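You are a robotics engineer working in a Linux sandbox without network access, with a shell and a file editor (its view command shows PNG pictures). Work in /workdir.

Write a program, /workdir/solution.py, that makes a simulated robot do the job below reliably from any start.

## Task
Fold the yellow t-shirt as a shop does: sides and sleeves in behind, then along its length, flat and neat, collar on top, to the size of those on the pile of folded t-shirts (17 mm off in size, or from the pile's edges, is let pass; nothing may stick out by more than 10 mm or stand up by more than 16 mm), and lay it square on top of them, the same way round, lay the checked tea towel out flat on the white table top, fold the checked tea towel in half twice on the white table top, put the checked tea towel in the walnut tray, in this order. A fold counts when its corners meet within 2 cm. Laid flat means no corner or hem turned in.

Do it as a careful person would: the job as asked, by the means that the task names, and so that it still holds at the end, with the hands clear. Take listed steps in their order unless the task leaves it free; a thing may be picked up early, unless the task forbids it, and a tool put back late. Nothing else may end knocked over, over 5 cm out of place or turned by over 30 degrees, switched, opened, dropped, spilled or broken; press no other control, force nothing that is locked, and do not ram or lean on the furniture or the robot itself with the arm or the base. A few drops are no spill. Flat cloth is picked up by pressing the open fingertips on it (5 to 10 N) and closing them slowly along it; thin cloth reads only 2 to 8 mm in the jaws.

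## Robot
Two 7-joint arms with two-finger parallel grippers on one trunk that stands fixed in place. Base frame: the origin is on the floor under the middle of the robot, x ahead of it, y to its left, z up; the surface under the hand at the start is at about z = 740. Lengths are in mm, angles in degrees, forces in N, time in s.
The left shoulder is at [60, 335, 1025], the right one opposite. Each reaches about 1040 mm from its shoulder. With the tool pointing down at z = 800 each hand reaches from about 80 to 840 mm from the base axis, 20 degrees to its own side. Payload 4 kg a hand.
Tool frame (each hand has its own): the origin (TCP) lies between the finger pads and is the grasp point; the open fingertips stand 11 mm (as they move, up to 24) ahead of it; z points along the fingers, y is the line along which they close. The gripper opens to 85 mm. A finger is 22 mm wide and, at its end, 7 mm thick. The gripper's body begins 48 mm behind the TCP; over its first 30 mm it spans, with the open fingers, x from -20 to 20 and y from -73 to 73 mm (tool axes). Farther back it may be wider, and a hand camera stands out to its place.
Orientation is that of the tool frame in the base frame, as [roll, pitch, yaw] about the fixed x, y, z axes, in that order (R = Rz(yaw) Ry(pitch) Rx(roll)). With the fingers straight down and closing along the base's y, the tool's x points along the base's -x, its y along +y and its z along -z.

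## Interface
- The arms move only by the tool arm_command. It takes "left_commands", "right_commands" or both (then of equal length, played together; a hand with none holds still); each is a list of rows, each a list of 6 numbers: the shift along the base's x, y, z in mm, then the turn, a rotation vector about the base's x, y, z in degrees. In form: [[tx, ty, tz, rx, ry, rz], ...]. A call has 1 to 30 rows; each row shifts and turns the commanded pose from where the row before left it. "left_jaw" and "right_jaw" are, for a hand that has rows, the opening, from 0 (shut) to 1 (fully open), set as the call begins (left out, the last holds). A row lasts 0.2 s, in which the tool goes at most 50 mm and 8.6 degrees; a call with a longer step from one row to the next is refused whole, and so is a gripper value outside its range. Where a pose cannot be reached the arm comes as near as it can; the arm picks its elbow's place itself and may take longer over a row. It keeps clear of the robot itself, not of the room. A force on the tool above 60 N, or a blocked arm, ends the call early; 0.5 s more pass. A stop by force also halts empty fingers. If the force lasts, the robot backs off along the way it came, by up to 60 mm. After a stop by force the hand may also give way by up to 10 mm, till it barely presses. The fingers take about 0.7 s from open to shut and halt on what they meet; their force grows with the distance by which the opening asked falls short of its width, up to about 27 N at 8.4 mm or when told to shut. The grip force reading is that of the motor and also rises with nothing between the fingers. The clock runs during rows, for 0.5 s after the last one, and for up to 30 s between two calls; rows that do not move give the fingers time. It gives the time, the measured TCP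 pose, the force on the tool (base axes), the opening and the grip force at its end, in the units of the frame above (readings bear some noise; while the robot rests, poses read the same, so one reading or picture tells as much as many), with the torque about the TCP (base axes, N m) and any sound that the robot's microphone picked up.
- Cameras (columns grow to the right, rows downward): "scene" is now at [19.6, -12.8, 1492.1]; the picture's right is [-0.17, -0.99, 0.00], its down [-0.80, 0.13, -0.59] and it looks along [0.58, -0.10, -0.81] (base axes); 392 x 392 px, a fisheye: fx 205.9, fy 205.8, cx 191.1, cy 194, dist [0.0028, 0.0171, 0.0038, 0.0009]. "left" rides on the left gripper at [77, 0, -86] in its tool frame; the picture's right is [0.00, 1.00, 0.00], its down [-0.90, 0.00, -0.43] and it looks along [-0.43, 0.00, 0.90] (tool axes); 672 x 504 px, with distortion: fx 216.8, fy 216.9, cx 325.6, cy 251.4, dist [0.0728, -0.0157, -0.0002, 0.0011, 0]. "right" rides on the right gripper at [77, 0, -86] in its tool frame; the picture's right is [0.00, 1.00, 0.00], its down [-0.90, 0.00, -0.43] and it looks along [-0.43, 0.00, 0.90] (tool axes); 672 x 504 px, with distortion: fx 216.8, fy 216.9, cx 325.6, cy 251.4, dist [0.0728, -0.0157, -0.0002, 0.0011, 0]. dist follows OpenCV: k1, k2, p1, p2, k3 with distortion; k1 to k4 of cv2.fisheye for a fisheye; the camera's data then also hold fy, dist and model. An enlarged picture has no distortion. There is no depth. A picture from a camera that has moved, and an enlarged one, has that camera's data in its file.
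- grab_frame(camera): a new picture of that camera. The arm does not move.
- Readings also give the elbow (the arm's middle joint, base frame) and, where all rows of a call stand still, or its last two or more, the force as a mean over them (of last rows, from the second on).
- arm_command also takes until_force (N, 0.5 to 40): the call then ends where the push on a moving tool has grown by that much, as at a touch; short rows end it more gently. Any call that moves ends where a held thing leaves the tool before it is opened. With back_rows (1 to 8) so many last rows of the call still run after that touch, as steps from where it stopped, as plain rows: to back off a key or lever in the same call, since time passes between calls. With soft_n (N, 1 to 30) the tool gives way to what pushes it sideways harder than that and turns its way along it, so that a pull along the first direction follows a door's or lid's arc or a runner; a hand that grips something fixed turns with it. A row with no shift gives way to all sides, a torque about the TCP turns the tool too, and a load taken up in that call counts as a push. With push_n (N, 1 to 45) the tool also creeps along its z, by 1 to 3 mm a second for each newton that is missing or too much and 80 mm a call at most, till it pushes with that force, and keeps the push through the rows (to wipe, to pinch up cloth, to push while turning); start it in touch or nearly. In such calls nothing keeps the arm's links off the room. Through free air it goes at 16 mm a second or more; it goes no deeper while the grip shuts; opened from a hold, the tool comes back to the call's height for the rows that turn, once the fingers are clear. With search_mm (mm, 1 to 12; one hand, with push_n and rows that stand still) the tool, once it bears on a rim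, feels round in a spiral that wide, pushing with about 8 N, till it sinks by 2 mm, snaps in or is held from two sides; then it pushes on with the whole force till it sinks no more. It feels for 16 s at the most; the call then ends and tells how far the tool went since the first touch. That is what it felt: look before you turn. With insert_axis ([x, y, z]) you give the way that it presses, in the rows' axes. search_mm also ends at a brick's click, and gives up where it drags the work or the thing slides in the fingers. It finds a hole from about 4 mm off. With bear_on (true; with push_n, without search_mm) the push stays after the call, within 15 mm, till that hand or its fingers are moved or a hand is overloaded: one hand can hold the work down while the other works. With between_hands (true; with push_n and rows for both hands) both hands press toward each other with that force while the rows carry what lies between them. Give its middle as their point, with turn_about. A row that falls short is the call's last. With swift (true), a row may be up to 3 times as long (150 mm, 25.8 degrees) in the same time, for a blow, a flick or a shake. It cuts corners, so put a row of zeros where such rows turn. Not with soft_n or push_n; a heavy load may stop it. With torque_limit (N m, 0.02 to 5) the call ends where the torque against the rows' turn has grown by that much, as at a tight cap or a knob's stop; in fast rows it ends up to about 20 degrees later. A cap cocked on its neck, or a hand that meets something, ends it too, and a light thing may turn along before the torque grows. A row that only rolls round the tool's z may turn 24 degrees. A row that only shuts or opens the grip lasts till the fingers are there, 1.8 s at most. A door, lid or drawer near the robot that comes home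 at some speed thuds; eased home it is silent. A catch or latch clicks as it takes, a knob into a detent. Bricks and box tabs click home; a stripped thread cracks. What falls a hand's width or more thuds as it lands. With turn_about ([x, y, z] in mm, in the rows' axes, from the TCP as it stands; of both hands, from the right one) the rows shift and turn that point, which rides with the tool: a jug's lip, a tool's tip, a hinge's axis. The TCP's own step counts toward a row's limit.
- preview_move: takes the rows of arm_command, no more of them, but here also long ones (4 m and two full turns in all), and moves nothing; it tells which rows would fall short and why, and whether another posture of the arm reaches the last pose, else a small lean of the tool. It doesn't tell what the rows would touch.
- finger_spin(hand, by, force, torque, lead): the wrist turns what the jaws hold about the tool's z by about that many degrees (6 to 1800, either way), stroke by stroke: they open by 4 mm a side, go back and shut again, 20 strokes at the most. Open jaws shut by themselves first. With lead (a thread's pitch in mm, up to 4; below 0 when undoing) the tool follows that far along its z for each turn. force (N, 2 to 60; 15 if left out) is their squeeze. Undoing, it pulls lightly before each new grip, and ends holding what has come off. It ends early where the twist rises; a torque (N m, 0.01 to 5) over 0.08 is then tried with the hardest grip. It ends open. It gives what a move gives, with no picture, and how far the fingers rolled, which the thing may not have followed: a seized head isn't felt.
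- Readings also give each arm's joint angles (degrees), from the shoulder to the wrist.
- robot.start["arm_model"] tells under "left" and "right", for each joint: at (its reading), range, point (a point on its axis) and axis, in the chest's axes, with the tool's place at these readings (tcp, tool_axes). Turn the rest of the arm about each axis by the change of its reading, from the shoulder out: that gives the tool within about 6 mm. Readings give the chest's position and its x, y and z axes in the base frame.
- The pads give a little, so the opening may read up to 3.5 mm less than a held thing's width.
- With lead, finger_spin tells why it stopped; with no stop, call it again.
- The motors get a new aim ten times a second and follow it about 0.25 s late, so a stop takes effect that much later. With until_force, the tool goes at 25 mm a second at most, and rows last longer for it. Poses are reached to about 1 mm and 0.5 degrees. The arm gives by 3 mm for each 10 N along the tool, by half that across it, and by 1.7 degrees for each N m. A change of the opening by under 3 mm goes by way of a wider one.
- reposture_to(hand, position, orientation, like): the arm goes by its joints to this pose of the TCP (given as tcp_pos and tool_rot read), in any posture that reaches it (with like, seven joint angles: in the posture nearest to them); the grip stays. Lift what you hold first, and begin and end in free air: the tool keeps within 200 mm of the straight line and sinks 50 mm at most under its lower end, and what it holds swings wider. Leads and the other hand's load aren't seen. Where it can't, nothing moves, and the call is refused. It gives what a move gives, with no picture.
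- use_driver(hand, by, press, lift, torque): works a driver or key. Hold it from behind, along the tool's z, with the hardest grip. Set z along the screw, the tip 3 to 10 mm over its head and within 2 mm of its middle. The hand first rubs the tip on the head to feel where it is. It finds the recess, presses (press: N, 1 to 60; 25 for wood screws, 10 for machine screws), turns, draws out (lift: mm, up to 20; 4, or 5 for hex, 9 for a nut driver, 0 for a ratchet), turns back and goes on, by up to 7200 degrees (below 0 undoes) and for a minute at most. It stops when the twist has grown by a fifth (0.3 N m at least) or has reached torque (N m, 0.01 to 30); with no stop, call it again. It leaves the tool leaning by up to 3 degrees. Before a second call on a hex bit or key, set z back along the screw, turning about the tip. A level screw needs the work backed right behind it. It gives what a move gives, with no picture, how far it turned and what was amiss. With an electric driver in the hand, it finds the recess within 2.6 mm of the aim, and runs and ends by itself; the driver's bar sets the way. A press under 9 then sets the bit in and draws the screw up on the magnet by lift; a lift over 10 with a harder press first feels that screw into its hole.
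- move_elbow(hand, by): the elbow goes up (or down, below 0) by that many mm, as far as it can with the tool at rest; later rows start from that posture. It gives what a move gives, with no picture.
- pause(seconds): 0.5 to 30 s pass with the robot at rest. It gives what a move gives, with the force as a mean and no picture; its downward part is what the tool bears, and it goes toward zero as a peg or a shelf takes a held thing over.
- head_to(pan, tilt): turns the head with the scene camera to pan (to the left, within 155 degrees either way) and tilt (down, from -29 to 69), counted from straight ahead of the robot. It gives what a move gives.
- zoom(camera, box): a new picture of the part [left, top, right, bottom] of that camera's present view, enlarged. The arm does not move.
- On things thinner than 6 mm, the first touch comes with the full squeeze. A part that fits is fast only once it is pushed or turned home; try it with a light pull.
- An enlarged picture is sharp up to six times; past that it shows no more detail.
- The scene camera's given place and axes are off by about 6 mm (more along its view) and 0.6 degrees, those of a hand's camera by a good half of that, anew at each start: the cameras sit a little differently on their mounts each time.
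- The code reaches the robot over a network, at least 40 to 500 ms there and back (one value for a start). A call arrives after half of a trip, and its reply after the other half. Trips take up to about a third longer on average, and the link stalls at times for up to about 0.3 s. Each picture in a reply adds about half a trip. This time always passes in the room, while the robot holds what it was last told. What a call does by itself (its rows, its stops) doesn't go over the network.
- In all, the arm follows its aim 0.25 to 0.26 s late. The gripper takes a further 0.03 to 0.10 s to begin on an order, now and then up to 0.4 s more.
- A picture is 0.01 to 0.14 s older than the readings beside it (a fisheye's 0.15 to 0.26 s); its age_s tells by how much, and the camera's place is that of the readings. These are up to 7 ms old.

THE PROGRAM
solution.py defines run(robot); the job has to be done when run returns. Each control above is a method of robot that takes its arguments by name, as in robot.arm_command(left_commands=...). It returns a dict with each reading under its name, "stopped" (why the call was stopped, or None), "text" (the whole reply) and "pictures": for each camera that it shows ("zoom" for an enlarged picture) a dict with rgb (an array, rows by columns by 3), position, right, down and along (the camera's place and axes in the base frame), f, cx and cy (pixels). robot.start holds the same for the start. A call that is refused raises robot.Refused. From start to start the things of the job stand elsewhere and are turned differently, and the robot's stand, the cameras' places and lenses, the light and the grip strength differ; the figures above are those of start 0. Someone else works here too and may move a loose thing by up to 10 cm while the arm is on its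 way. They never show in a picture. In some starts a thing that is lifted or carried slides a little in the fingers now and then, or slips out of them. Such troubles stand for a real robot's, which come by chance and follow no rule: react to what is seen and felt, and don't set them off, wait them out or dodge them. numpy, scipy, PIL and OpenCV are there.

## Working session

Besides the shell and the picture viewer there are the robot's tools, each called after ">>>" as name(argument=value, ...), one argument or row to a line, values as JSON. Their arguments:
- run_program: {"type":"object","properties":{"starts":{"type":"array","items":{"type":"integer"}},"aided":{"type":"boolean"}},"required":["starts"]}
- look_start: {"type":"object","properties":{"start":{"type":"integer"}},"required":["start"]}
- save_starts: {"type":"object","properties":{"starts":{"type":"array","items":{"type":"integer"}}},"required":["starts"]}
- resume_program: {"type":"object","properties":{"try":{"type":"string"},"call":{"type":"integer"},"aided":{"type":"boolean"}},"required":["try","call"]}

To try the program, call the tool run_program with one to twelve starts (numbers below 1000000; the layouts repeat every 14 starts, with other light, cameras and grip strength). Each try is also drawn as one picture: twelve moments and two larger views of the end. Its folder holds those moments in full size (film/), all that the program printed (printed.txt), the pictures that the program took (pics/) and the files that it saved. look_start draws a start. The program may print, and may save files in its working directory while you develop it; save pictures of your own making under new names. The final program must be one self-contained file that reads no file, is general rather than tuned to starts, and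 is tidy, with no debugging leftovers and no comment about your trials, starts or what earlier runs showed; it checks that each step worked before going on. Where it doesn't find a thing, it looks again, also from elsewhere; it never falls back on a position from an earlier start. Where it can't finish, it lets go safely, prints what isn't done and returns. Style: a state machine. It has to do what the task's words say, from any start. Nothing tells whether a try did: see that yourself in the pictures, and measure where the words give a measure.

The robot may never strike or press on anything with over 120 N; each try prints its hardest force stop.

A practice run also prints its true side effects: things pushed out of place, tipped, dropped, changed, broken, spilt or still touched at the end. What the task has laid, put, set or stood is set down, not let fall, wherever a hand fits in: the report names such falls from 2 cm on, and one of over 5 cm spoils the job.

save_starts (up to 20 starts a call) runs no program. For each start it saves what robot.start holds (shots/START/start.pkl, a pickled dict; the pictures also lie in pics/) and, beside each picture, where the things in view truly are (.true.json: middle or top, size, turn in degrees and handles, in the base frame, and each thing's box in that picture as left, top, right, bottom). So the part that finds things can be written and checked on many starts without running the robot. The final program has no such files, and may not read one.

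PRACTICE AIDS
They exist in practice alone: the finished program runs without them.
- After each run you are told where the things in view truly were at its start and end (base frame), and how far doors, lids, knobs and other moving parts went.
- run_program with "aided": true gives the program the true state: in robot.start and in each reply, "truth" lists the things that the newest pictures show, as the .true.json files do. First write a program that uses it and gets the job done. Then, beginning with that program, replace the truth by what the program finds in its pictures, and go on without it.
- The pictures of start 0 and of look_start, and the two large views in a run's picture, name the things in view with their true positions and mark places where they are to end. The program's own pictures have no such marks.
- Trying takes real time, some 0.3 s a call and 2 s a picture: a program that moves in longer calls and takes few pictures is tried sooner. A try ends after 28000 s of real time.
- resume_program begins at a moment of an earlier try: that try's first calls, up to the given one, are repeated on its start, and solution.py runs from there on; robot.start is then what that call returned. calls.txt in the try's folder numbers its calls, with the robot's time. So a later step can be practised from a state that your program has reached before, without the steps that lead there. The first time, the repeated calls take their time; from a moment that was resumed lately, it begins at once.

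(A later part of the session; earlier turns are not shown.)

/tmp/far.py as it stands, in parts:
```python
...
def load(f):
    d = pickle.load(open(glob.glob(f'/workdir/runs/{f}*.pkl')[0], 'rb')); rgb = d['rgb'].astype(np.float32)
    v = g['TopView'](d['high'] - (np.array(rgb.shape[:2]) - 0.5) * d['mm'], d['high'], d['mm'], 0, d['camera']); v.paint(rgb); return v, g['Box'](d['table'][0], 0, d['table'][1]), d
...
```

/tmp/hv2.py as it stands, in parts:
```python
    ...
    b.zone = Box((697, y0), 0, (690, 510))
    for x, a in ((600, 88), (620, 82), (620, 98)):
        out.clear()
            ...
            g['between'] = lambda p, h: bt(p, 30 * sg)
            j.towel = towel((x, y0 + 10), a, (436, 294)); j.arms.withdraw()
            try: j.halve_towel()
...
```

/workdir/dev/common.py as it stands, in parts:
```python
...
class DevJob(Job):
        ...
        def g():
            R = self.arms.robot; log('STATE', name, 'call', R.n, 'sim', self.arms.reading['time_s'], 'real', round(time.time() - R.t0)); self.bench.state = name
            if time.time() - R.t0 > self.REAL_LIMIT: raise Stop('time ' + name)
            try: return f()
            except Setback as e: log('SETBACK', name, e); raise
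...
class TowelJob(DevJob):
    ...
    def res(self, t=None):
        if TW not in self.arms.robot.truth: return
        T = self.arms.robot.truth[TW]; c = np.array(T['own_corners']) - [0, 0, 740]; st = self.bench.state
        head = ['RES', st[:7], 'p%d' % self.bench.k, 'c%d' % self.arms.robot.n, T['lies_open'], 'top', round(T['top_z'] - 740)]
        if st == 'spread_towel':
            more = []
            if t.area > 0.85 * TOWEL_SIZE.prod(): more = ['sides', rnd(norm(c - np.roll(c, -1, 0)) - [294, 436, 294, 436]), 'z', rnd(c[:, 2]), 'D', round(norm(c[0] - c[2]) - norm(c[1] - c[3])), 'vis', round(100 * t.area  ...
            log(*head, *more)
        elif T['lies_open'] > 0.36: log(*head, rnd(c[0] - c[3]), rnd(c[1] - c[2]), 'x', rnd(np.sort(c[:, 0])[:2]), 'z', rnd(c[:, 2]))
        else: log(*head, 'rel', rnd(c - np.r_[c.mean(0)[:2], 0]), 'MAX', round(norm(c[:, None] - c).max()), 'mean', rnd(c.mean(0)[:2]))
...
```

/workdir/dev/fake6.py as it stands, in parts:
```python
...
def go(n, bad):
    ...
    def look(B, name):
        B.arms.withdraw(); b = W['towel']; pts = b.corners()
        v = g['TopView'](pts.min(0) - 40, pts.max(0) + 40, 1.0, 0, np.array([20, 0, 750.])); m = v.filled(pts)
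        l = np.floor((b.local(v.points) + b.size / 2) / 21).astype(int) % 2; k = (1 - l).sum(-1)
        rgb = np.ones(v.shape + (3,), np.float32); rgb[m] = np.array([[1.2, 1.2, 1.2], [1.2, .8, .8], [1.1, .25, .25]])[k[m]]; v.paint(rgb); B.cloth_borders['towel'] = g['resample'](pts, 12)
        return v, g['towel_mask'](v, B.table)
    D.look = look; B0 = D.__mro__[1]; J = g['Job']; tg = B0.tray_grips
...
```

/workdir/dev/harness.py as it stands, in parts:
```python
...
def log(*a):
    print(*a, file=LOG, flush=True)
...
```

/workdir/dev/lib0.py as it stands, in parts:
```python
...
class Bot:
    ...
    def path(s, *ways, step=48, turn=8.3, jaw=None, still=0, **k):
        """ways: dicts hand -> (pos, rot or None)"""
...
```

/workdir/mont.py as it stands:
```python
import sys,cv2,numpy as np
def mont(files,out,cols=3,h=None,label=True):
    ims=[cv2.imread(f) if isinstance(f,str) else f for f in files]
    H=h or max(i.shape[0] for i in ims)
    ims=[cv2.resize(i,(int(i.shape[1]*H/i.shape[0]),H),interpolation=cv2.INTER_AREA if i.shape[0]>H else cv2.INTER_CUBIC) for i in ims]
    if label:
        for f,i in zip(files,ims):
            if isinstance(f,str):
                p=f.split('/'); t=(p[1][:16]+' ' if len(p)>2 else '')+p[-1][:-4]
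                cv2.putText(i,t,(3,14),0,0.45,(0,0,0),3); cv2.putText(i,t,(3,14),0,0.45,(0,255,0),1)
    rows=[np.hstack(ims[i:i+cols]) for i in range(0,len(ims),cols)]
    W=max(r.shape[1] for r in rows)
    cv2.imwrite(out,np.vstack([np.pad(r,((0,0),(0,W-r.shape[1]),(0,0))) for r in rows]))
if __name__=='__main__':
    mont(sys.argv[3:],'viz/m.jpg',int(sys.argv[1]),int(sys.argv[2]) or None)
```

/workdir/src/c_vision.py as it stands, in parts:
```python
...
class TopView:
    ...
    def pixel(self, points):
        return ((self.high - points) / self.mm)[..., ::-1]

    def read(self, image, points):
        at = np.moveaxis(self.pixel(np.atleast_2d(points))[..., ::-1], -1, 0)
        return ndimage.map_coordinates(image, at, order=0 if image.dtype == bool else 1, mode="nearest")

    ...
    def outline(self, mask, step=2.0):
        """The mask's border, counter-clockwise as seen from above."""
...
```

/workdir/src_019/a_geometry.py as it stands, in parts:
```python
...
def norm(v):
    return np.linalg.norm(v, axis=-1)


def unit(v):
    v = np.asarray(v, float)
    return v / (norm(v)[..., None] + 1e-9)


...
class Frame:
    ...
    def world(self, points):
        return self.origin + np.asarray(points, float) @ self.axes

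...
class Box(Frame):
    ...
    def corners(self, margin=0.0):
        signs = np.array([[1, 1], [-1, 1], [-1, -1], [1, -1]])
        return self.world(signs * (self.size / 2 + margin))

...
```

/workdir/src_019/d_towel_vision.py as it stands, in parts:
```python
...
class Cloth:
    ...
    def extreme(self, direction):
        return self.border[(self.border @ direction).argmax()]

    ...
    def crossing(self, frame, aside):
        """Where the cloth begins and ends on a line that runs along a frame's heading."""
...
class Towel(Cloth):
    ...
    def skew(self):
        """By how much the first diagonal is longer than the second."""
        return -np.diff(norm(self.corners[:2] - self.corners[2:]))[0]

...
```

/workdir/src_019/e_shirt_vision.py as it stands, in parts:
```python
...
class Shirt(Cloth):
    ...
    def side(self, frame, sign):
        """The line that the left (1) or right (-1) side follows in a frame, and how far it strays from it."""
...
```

View /workdir/viz/m.jpg

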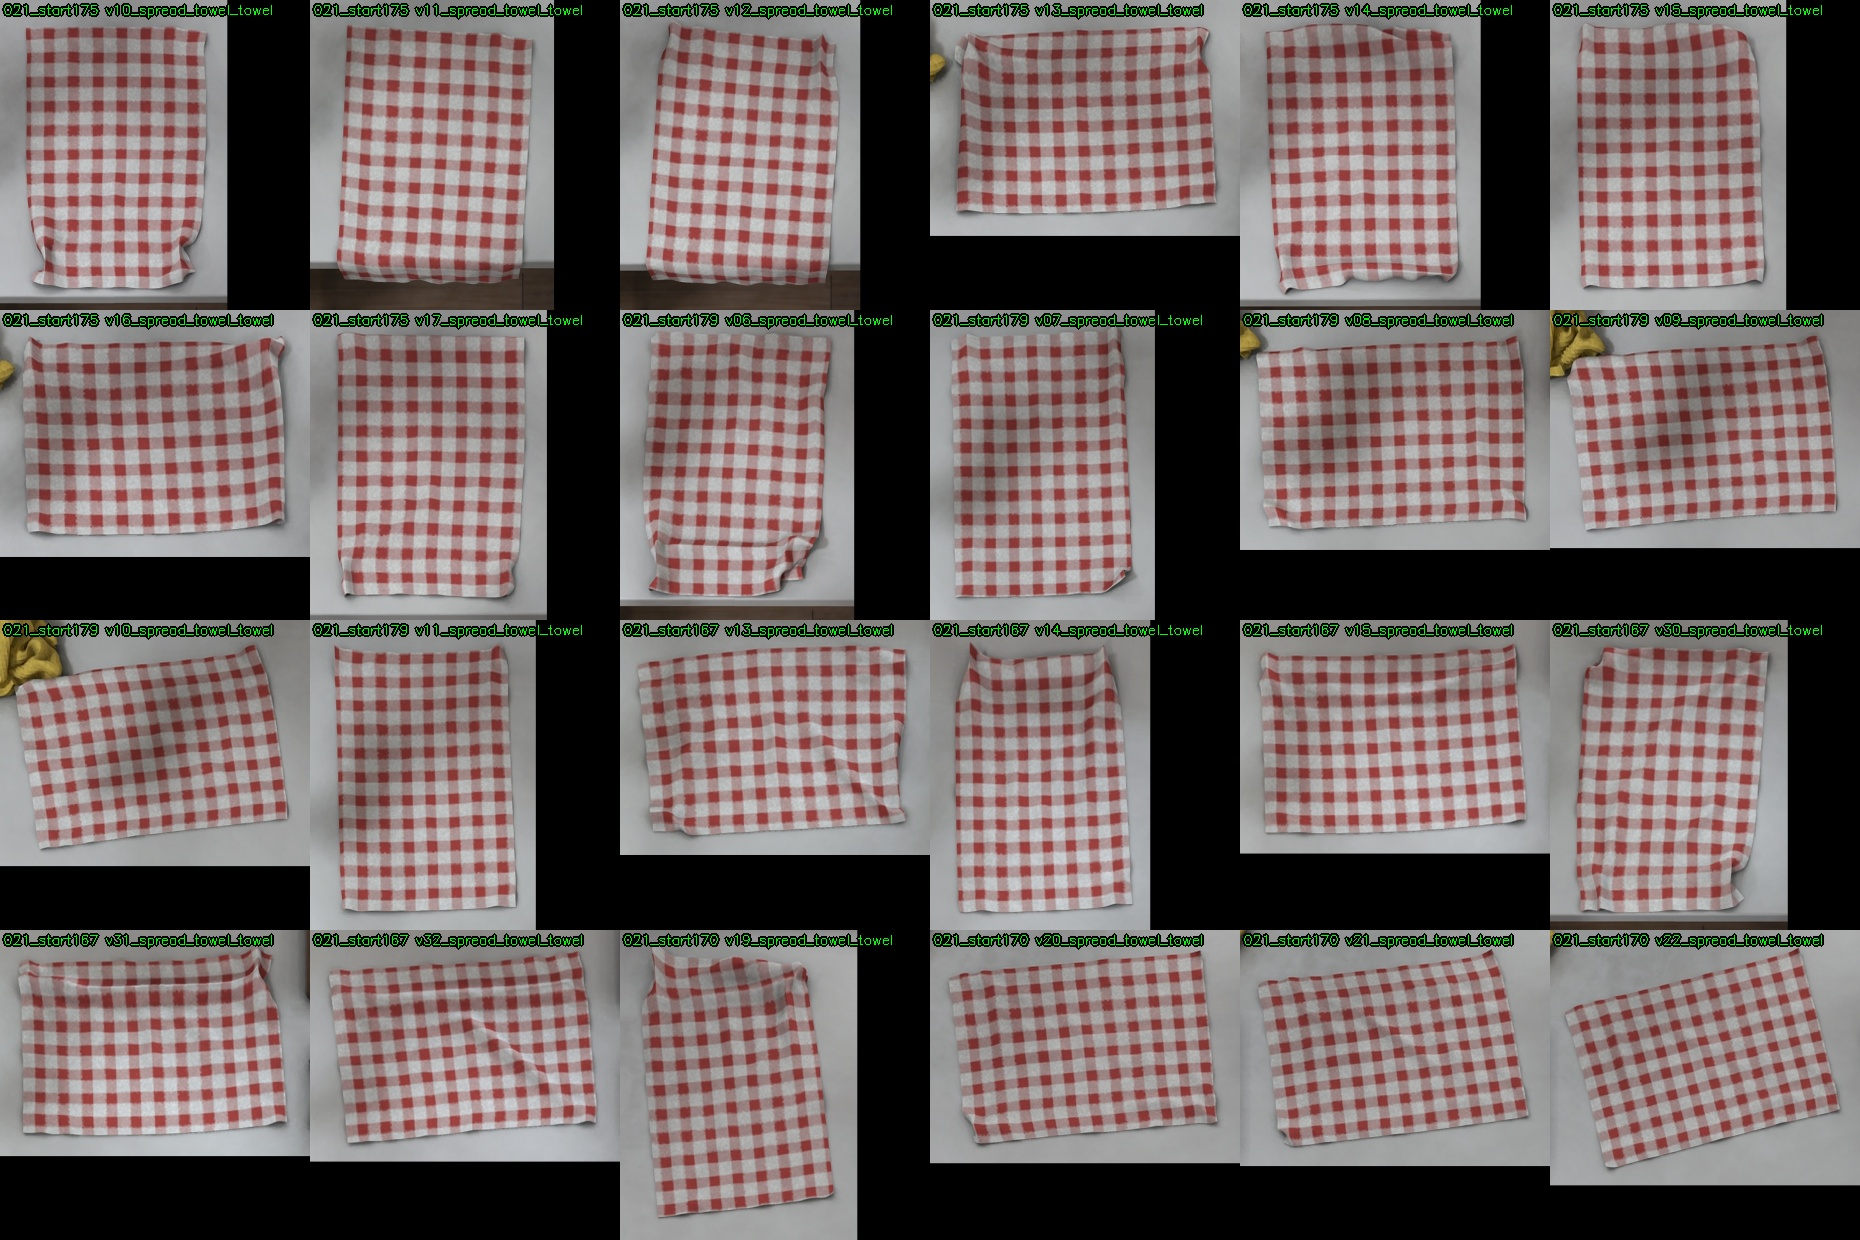

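```bash
cd /workdir && cat > /tmp/ov.py <<'EOF'
import sys, cv2, numpy as np
sys.path.insert(0, '/tmp'); from far import g, load
fs = []
for f in sys.argv[1:]:
    v, T, d = load(f); m = g['towel_mask'](v, T); t = g['Towel'](v, m, T, 4)
    im = cv2.resize(np.clip(v.rgb[:, :, ::-1] * 160, 0, 255).astype(np.uint8), None, fx=2, fy=2, interpolation=cv2.INTER_CUBIC)
    P = lambda p: np.round(v.pixel(np.array(p)[..., :2]) * 2 + 0.5).astype(np.int32)
    cv2.polylines(im, [P(v.outline(m))], True, (255, 0, 0)); cv2.polylines(im, [P(t.border)], True, (0, 255, 0))
    for c in P(d['truth']['own_corners']): cv2.circle(im, c.tolist(), 3, (0, 255, 255), -1)
    n = '/workdir/viz/%s.jpg' % f.replace('/', '_'); cv2.imwrite(n, im); fs.append(n)
import os; os.chdir('/workdir'); os.system('python3 mont.py 4 480 ' + ' '.join(fs))
EOF
python3 /tmp/ov.py 021_start156/v13 021_start156/v18 021_start167/v23 021_start179/v25 021_start170/v09 021_start170/v10 021_start181/v11 021_start179/v15 021_start179/v16 021_start161/v23 021_start167/v20 021_start156/v10
```

```text
(no output)
```

View /workdir/viz/m.jpg

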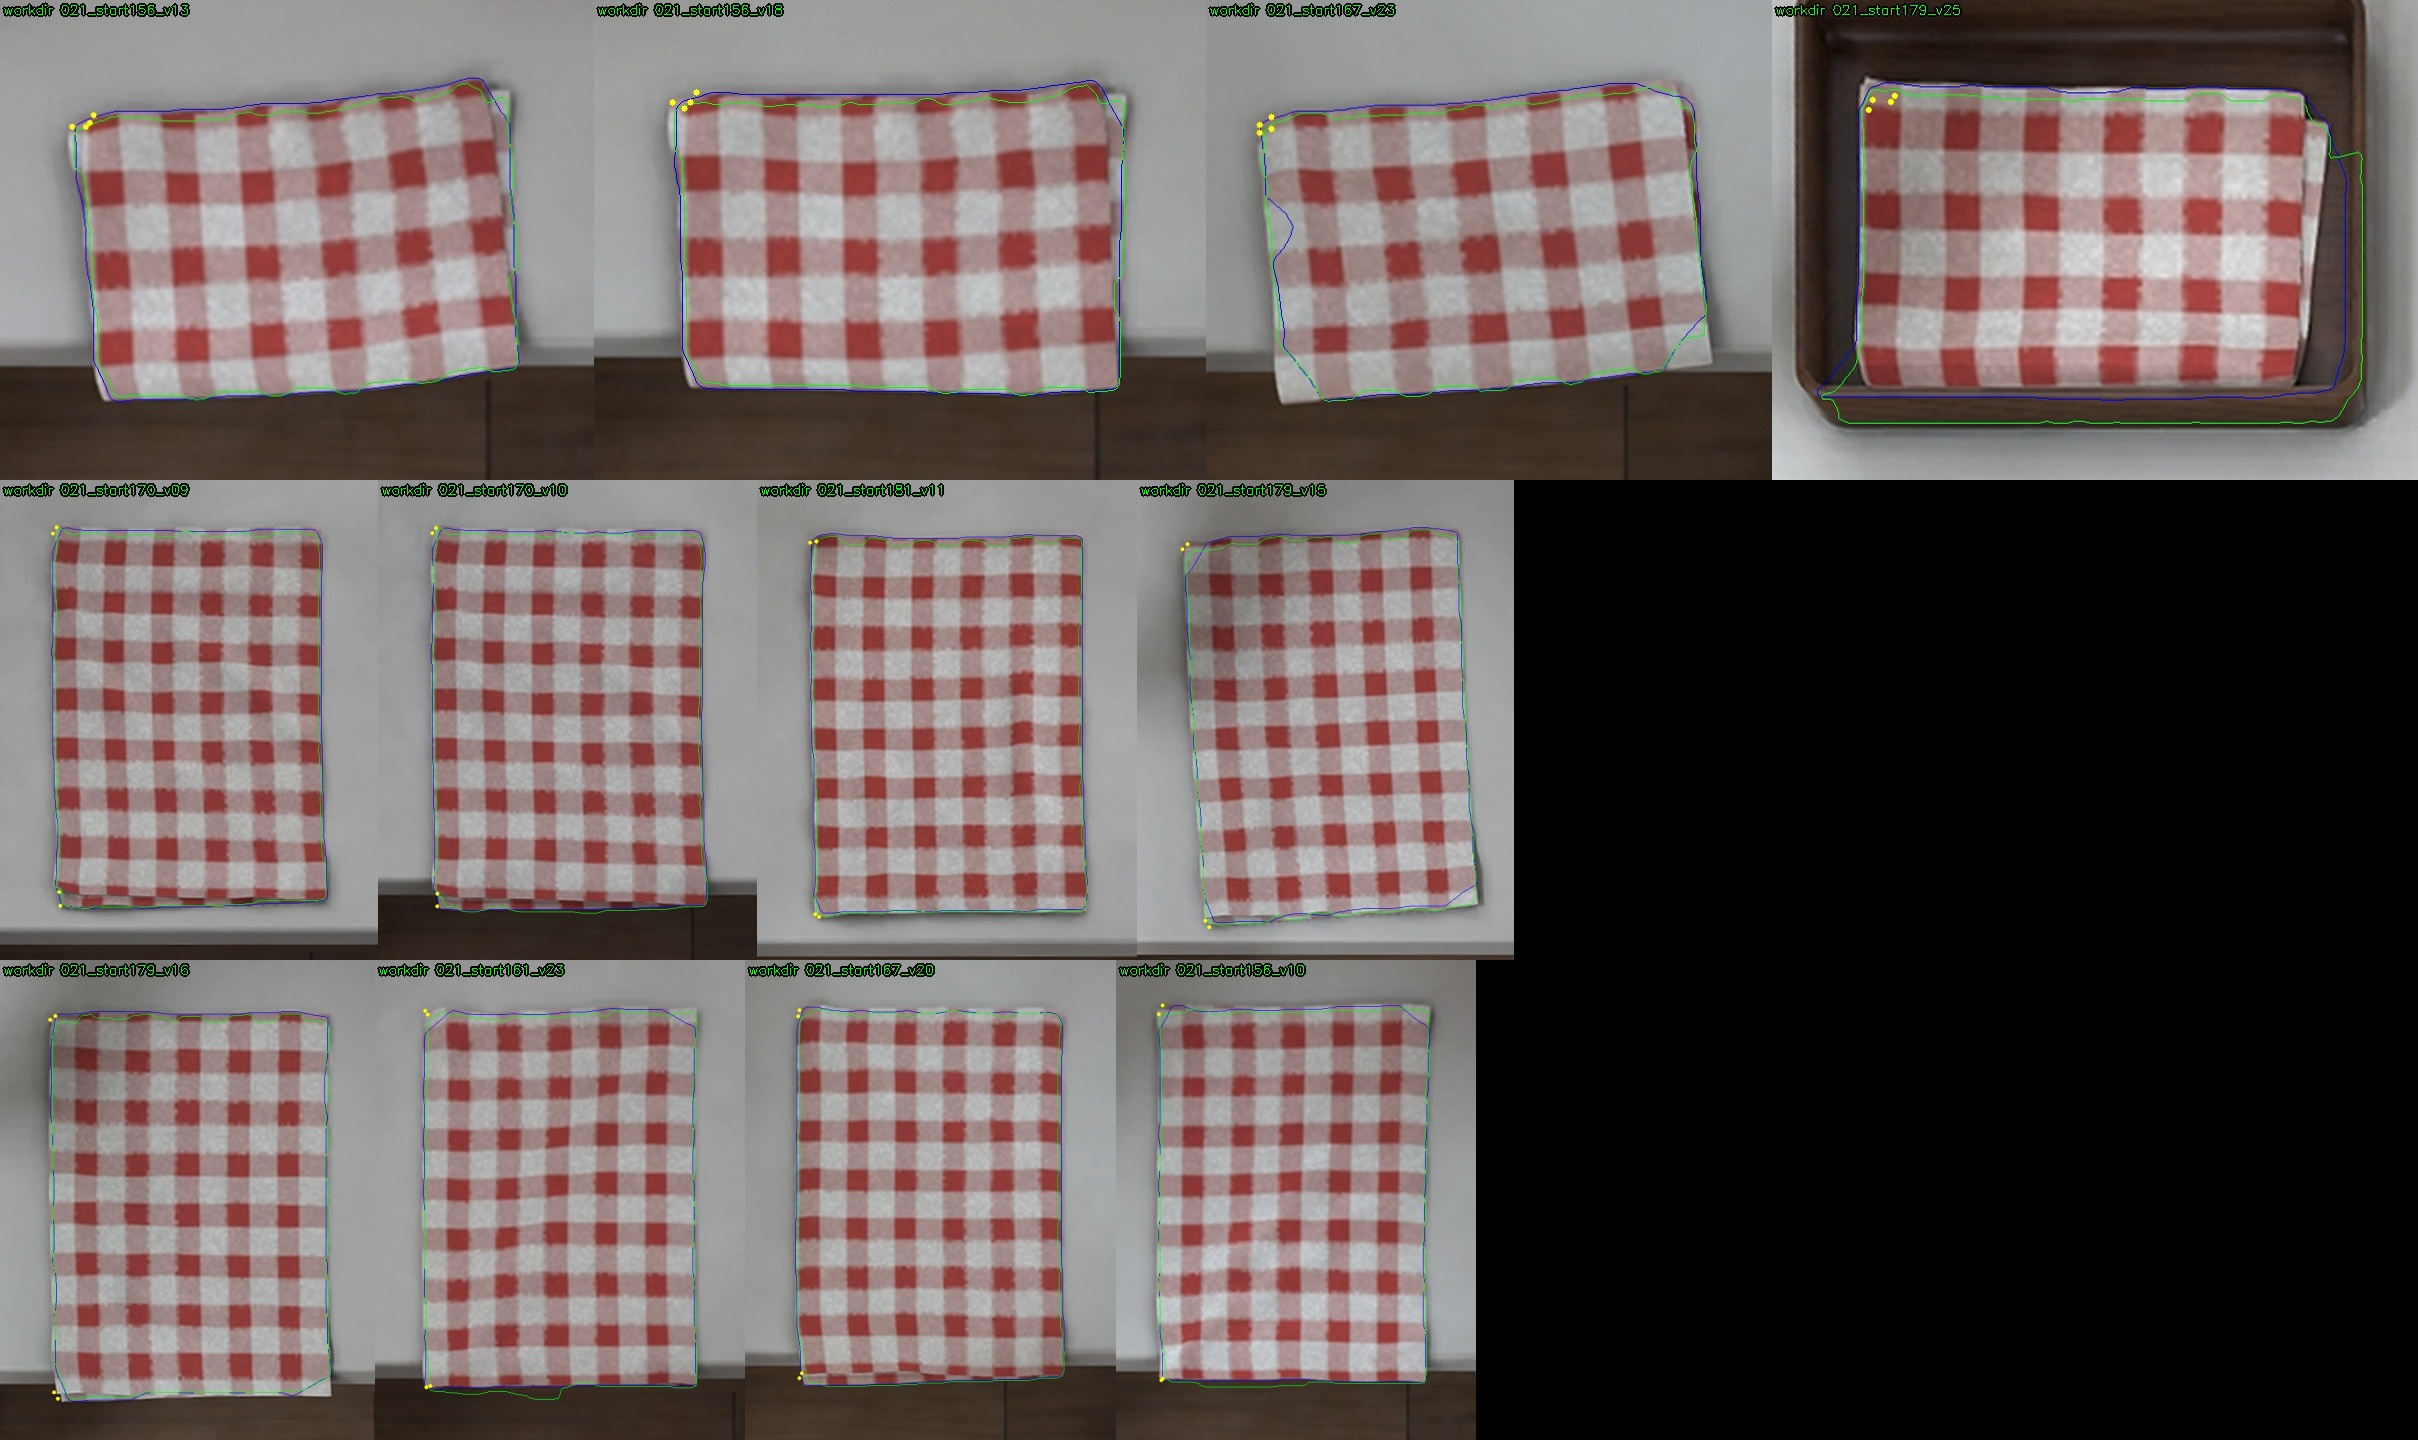

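```bash
cd /workdir && cat > /tmp/q.py <<'EOF'
import sys, cv2, numpy as np
sys.path.insert(0, '/tmp'); from far import g, load
r = g['rnd']; Fr = g['Frame']; side = g['Shirt'].side
def tw(f):
    v, T, d = load(f); return g['Towel'](v, g['towel_mask'](v, T), T, 4), np.array(d['truth']['own_corners']), T
for s, a, b, c in ((156, 9, 10, 12), (161, 22, 23, 25), (167, 19, 20, 22), (170, 9, 10, 12), (170, 25, 26, 28), (179, 15, 16, 18), (181, 11, 12, 14)):
    (ta, ca, T), (tb, cb, _), (tc, cc, _) = (tw('021_start%d/v%02d' % (s, k)) for k in (a, b, c))
    F = Fr((0, 0), -90); yl = ta.border[:, 1].max()
    L = np.polyval(side(ta, F, 1)[0] - side(ta, F, -1)[0], [-yl, 215 - yl])
    near_i = np.argsort(cb[:, 0])[:2]; far_i = np.argsort(cb[:, 0])[2:]
    near, far = (np.array([tb.extreme(g['ray'](way * s_)) for s_ in (1, -1)]) for way in (135, 45))
    far_end = tb.box.origin[0] + tb.box.size[0] / 2; left = side(tb, Fr((0, 0), 0), 1)[0]
    fl = np.polyval(side(tb, F, 1)[0], [-yl, 215 - yl])
    moved = (cc - cb)[near_i].mean(0); base = (cc - cb)[far_i].mean(0)
    print(s, 'L', r(L), 'true', r(np.ptp(ca[:, 0])), '| far', r(far_end), r(fl), 'true', r(cb[far_i, 0]), '| mirror sum', r((cc + cb)[near_i, 0]), 'cmd', r(2 * far_end - 293), '| dy cmd', r(far[0, 1] - near[0, 1]), 'got', r(moved[1]), 'line', r(left[0] * 292), 'want', r(cb[far_i, 1].mean() - cb[near_i, 1].mean()), 'base', r(base[:2]), 'res', r(cc[near_i, :2].mean(0) - cc[far_i, :2].mean(0)))
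EOF
python3 /tmp/q.py
```

```text
156 L [290, 295] true 298 | far 624 [622, 625] true [622, 629] | mirror sum [952, 953] cmd 955 | dy cmd 5 got 8 line -1 want 1 base [0, 0] res [-3, 6]
161 L [287, 295] true 298 | far 624 [619, 628] true [624, 627] | mirror sum [959, 958] cmd 954 | dy cmd -3 got -1 line 0 want 2 base [-4, 4] res [8, -6]
167 L [301, 294] true 304 | far 623 [622, 625] true [621, 626] | mirror sum [959, 959] cmd 954 | dy cmd 5 got 8 line -1 want 2 base [8, -1] res [-2, 7]
170 L [298, 294] true 302 | far 624 [623, 624] true [625, 629] | mirror sum [954, 954] cmd 955 | dy cmd 4 got 9 line 3 want 2 base [4, -3] res [-10, 10]
170 L [309, 291] true 307 | far 625 [631, 620] true [616, 631] | mirror sum [960, 963] cmd 957 | dy cmd -14 got -11 line -1 want -2 base [0, 1] res [6, -10]
179 L [300, 290] true 300 | far 624 [624, 623] true [622, 625] | mirror sum [954, 954] cmd 954 | dy cmd 10 got 14 line 3 want 2 base [4, 2] res [-2, 10]
181 L [294, 292] true 298 | far 622 [625, 619] true [624, 625] | mirror sum [956, 954] cmd 952 | dy cmd 2 got 2 line 4 want 0 base [-1, 0] res [2, 1]
```

```bash
cd /workdir && cat > /tmp/h.py <<'EOF'
import sys, re, cv2, numpy as np
sys.path.insert(0, '/tmp'); from far import g, load
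r = g['rnd']; Fr = g['Frame']; side = g['Shirt'].side; norm = g['norm']; unit = g['unit']
def tw(f):
    v, T, d = load(f); return g['Towel'](v, g['towel_mask'](v, T), T, 2), np.array(d['truth']['own_corners']), T
for s, a in ((156, 6), (161, 19), (165, 6), (167, 6), (167, 16), (167, 32), (170, 6), (170, 22), (175, 5), (179, 12), (181, 8)):
    (t, ca, T), (tb, cb, _) = (tw('021_start%d/v%02d' % (s, k)) for k in (a, a + 2))
    txt = open(f'/workdir/runs/021_start{s}/log.txt').read(); seg = txt[txt.index('PIC %d ' % a):txt.index('PIC %d ' % (a + 1))].split('\n')
    i = [k for k, l in enumerate(seg) if "jaw': 0.0" in l and 'push_n' in l][0]
    P = np.array([eval(re.search(r'\[.*?\]', seg[i + k]).group(0)) for k in (1, 2)]); Fo = [eval(re.search(r'F(\[.*?\])', seg[i + k]).group(1)) for k in (1, 2)]
    lw, cw = unit([[1, -1, -1, 1], [1, 1, -1, -1]] @ t.corners); m = Fr(t.corners.mean(0), g['heading'](g['left_of'](lw) + cw)); cmd = m.world(np.c_[t.crossing(m, 0), [0, 0]])
    out = []
    for p, q in ((0, 3), (1, 2)):
        mid = (ca[p] + ca[q])[:2] / 2; u = unit((ca[p] - ca[q])[:2]); k = norm(P[:, :2] - mid).argmin(); c = cmd[norm(cmd - mid).argmin()]
        out.append('%s cmd %3d tcp %3d got %3d len %3d' % ('lr'[k], 2 * (c - mid) @ u, 2 * (P[k, :2] - mid) @ u, cb[p, 0] - cb[q, 0], norm(ca[p] - ca[q]) - 436))
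    B = t.box; sl = [side(t, B.moved(0, turn=tt), sg)[0][0] for tt in (0, 90) for sg in (1, -1)]
    ccw = np.sign(np.cross(ca[1, :2] - ca[0, :2], ca[2, :2] - ca[1, :2]))
    print(s, a, r(B.angle), ' | '.join(out), '| D', r(t.skew()), 'line', r(487 * (sl[0] + sl[1] - sl[2] - sl[3]) / 2), 'true', r(-ccw * (norm(ca[0] - ca[2]) - norm(ca[1] - ca[3]))), 'lat', r([cb[0, 1] - cb[3, 1], cb[1, 1] - cb[2, 1]]))
EOF
python3 /tmp/h.py 2>&1 | grep -v -i "deprec\|ccw ="
```

```text
156 6 90 r cmd  -2 tcp  -2 got   0 len  -9 | l cmd   1 tcp   0 got  -3 len  -8 | D 7 line 0 true 4 lat [-1, -7]
161 19 87 r cmd  -2 tcp  -3 got  -4 len  -8 | l cmd   0 tcp  -1 got   1 len -14 | D 1 line 10 true 5 lat [-1, -3]
165 6 91 l cmd   4 tcp  -2 got   4 len  -5 | r cmd   0 tcp   2 got   1 len  -6 | D 4 line 7 true 7 lat [2, 3]
167 6 5 l cmd   6 tcp  12 got  17 len -11 | r cmd   4 tcp  -1 got  -3 len  -3 | D 6 line -10 true 4 lat [8, 11]
167 16 95 r cmd  -7 tcp -10 got  -2 len -11 | l cmd   2 tcp   0 got  -1 len  -5 | D -9 line -11 true -15 lat [-8, -5]
167 32 95 r cmd  -4 tcp  -9 got   5 len -13 | l cmd   1 tcp   4 got  -5 len -14 | D -7 line -14 true -11 lat [-17, -15]
170 6 7 r cmd  -6 tcp  -1 got   0 len  -3 | l cmd   0 tcp   2 got  -4 len -16 | D -11 line -17 true -13 lat [-11, -4]
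170 22 104 l cmd  -3 tcp  -7 got -16 len  -1 | r cmd   1 tcp   1 got  -2 len  -6 | D 3 line -4 true -3 lat [-14, -10]
175 5 92 l cmd   0 tcp   1 got  -1 len   0 | r cmd   8 tcp   4 got   8 len -14 | D 0 line 4 true -11 lat [1, 13]
179 12 3 l cmd  -1 tcp  -1 got   2 len -11 | r cmd  -1 tcp  -1 got  -2 len  -2 | D 8 line 2 true 0 lat [2, 5]
181 8 1 l cmd  -6 tcp   0 got  -4 len  -7 | r cmd   0 tcp   5 got   2 len   0 | D 5 line -1 true 6 lat [0, -2]
```

```bash
cd /tmp && sed -i 's/^for y0 in.*/for y0 in (110, 170):/; s/for x, a in ((600, 88), (620, 82), (620, 98)):/for x, a in ((550, 88), (580, 88), (615, 88), (560, 82), (560, 96)):/; s/(x, y0 + 10)/(x, y0 + 50)/' /tmp/hv2.py && python3 /tmp/hv2.py; cd /workdir; python3 dev/fake4.py 0 1 2 3 4 5 6 7 8 9 10 11 12 13 | grep y0 | cut -c1-70
```

```text
110 550 88 75/250 {'l':[419,165,-2,12,0,-90],'r':[681,155,8,17,2,-80]} 114/3 {'l':[681,155,8,-12,-2,100],'r':[419,165,3,25,1,95]}
110 580 88 82/209 {'l':[449,165,-2,12,0,-90],'r':[711,155,8,22,3,-80]} -1/0!
110 615 88 98/138 {'l':[484,165,-2,12,0,-90],'r':[746,155,8,28,4,-80]} -1/0!
110 560 82 73/218 {'l':[430,178,-8,0,0,-90],'r':[690,142,2,18,1,-80]} -1/0!
110 560 96 85/203 {'l':[430,146,6,12,1,-90],'r':[690,174,16,18,5,-80]} 79/87 {'l':[690,174,6,0,0,90],'r':[430,146,16,24,7,100]}
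170 550 88 100/100 {'l':[419,225,-2,12,0,-90],'r':[681,215,8,27,4,-80]} -1/0!
170 580 88 127/34 {'l':[449,225,-2,20,-1,-90],'r':[711,215,8,32,4,-80]} -1/0!
170 615 88 -1/0! -1/0!
170 560 82 104/55 {'l':[430,238,-8,12,-2,-90],'r':[690,202,2,28,1,-80]} -1/0!
170 560 96 108/101 {'l':[430,206,6,12,1,-90],'r':[690,234,16,27,8,-80]} 113/6 {'l':[690,234,16,-12,-4,100],'r':[430,206,6,25,3,90]}
0 y0 30.0 sim 222 cpu 3 tray->[884, -385, 96]/7 d_s:0 heap->[488, 370]
1 y0 30.0 sim 218 cpu 5 tray->[784, -345, 177]/7 d_s:0 heap->[488, 370
2 y0 120.0 sim 17 cpu 1 tray->[844, -295, 95]/7
3 y0 30.0 sim 204 cpu 3 d_s:0 heap->[488, 370] shi:37 shi:2 fir:19 hea
4 y0 -20.0 sim 222 cpu 3 tray->[804, -395, -2]/7 d_s:1 heap->[488, 285
5 y0 30.0 sim 219 cpu 5 tray->[844, -385, 96]/7 d_s:0 heap->[488, 370]
6 y0 30.0 sim 222 cpu 5 tray->[824, -355, 8]/7 d_s:0 heap->[488, 370] 
7 y0 115.0 sim 0 cpu 0 
8 y0 30.0 sim 221 cpu 4 tray->[764, -375, 92]/7 d_s:0 heap->[488, 370]
9 y0 55.0 sim 220 cpu 3 tray->[844, -365, 107]/7 d_s:0 heap->[488, 395
10 y0 -20.0 sim 223 cpu 3 tray->[824, -395, 8]/7 d_s:1 heap->[488, 285
11 y0 170.0 sim 0 cpu 0 
12 y0 30.0 sim 204 cpu 4 d_s:0 heap->[488, 370] shi:37 shi:2 fir:19 he
13 y0 85.0 sim 17 cpu 1 tray->[864, -295, 175]/7
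```

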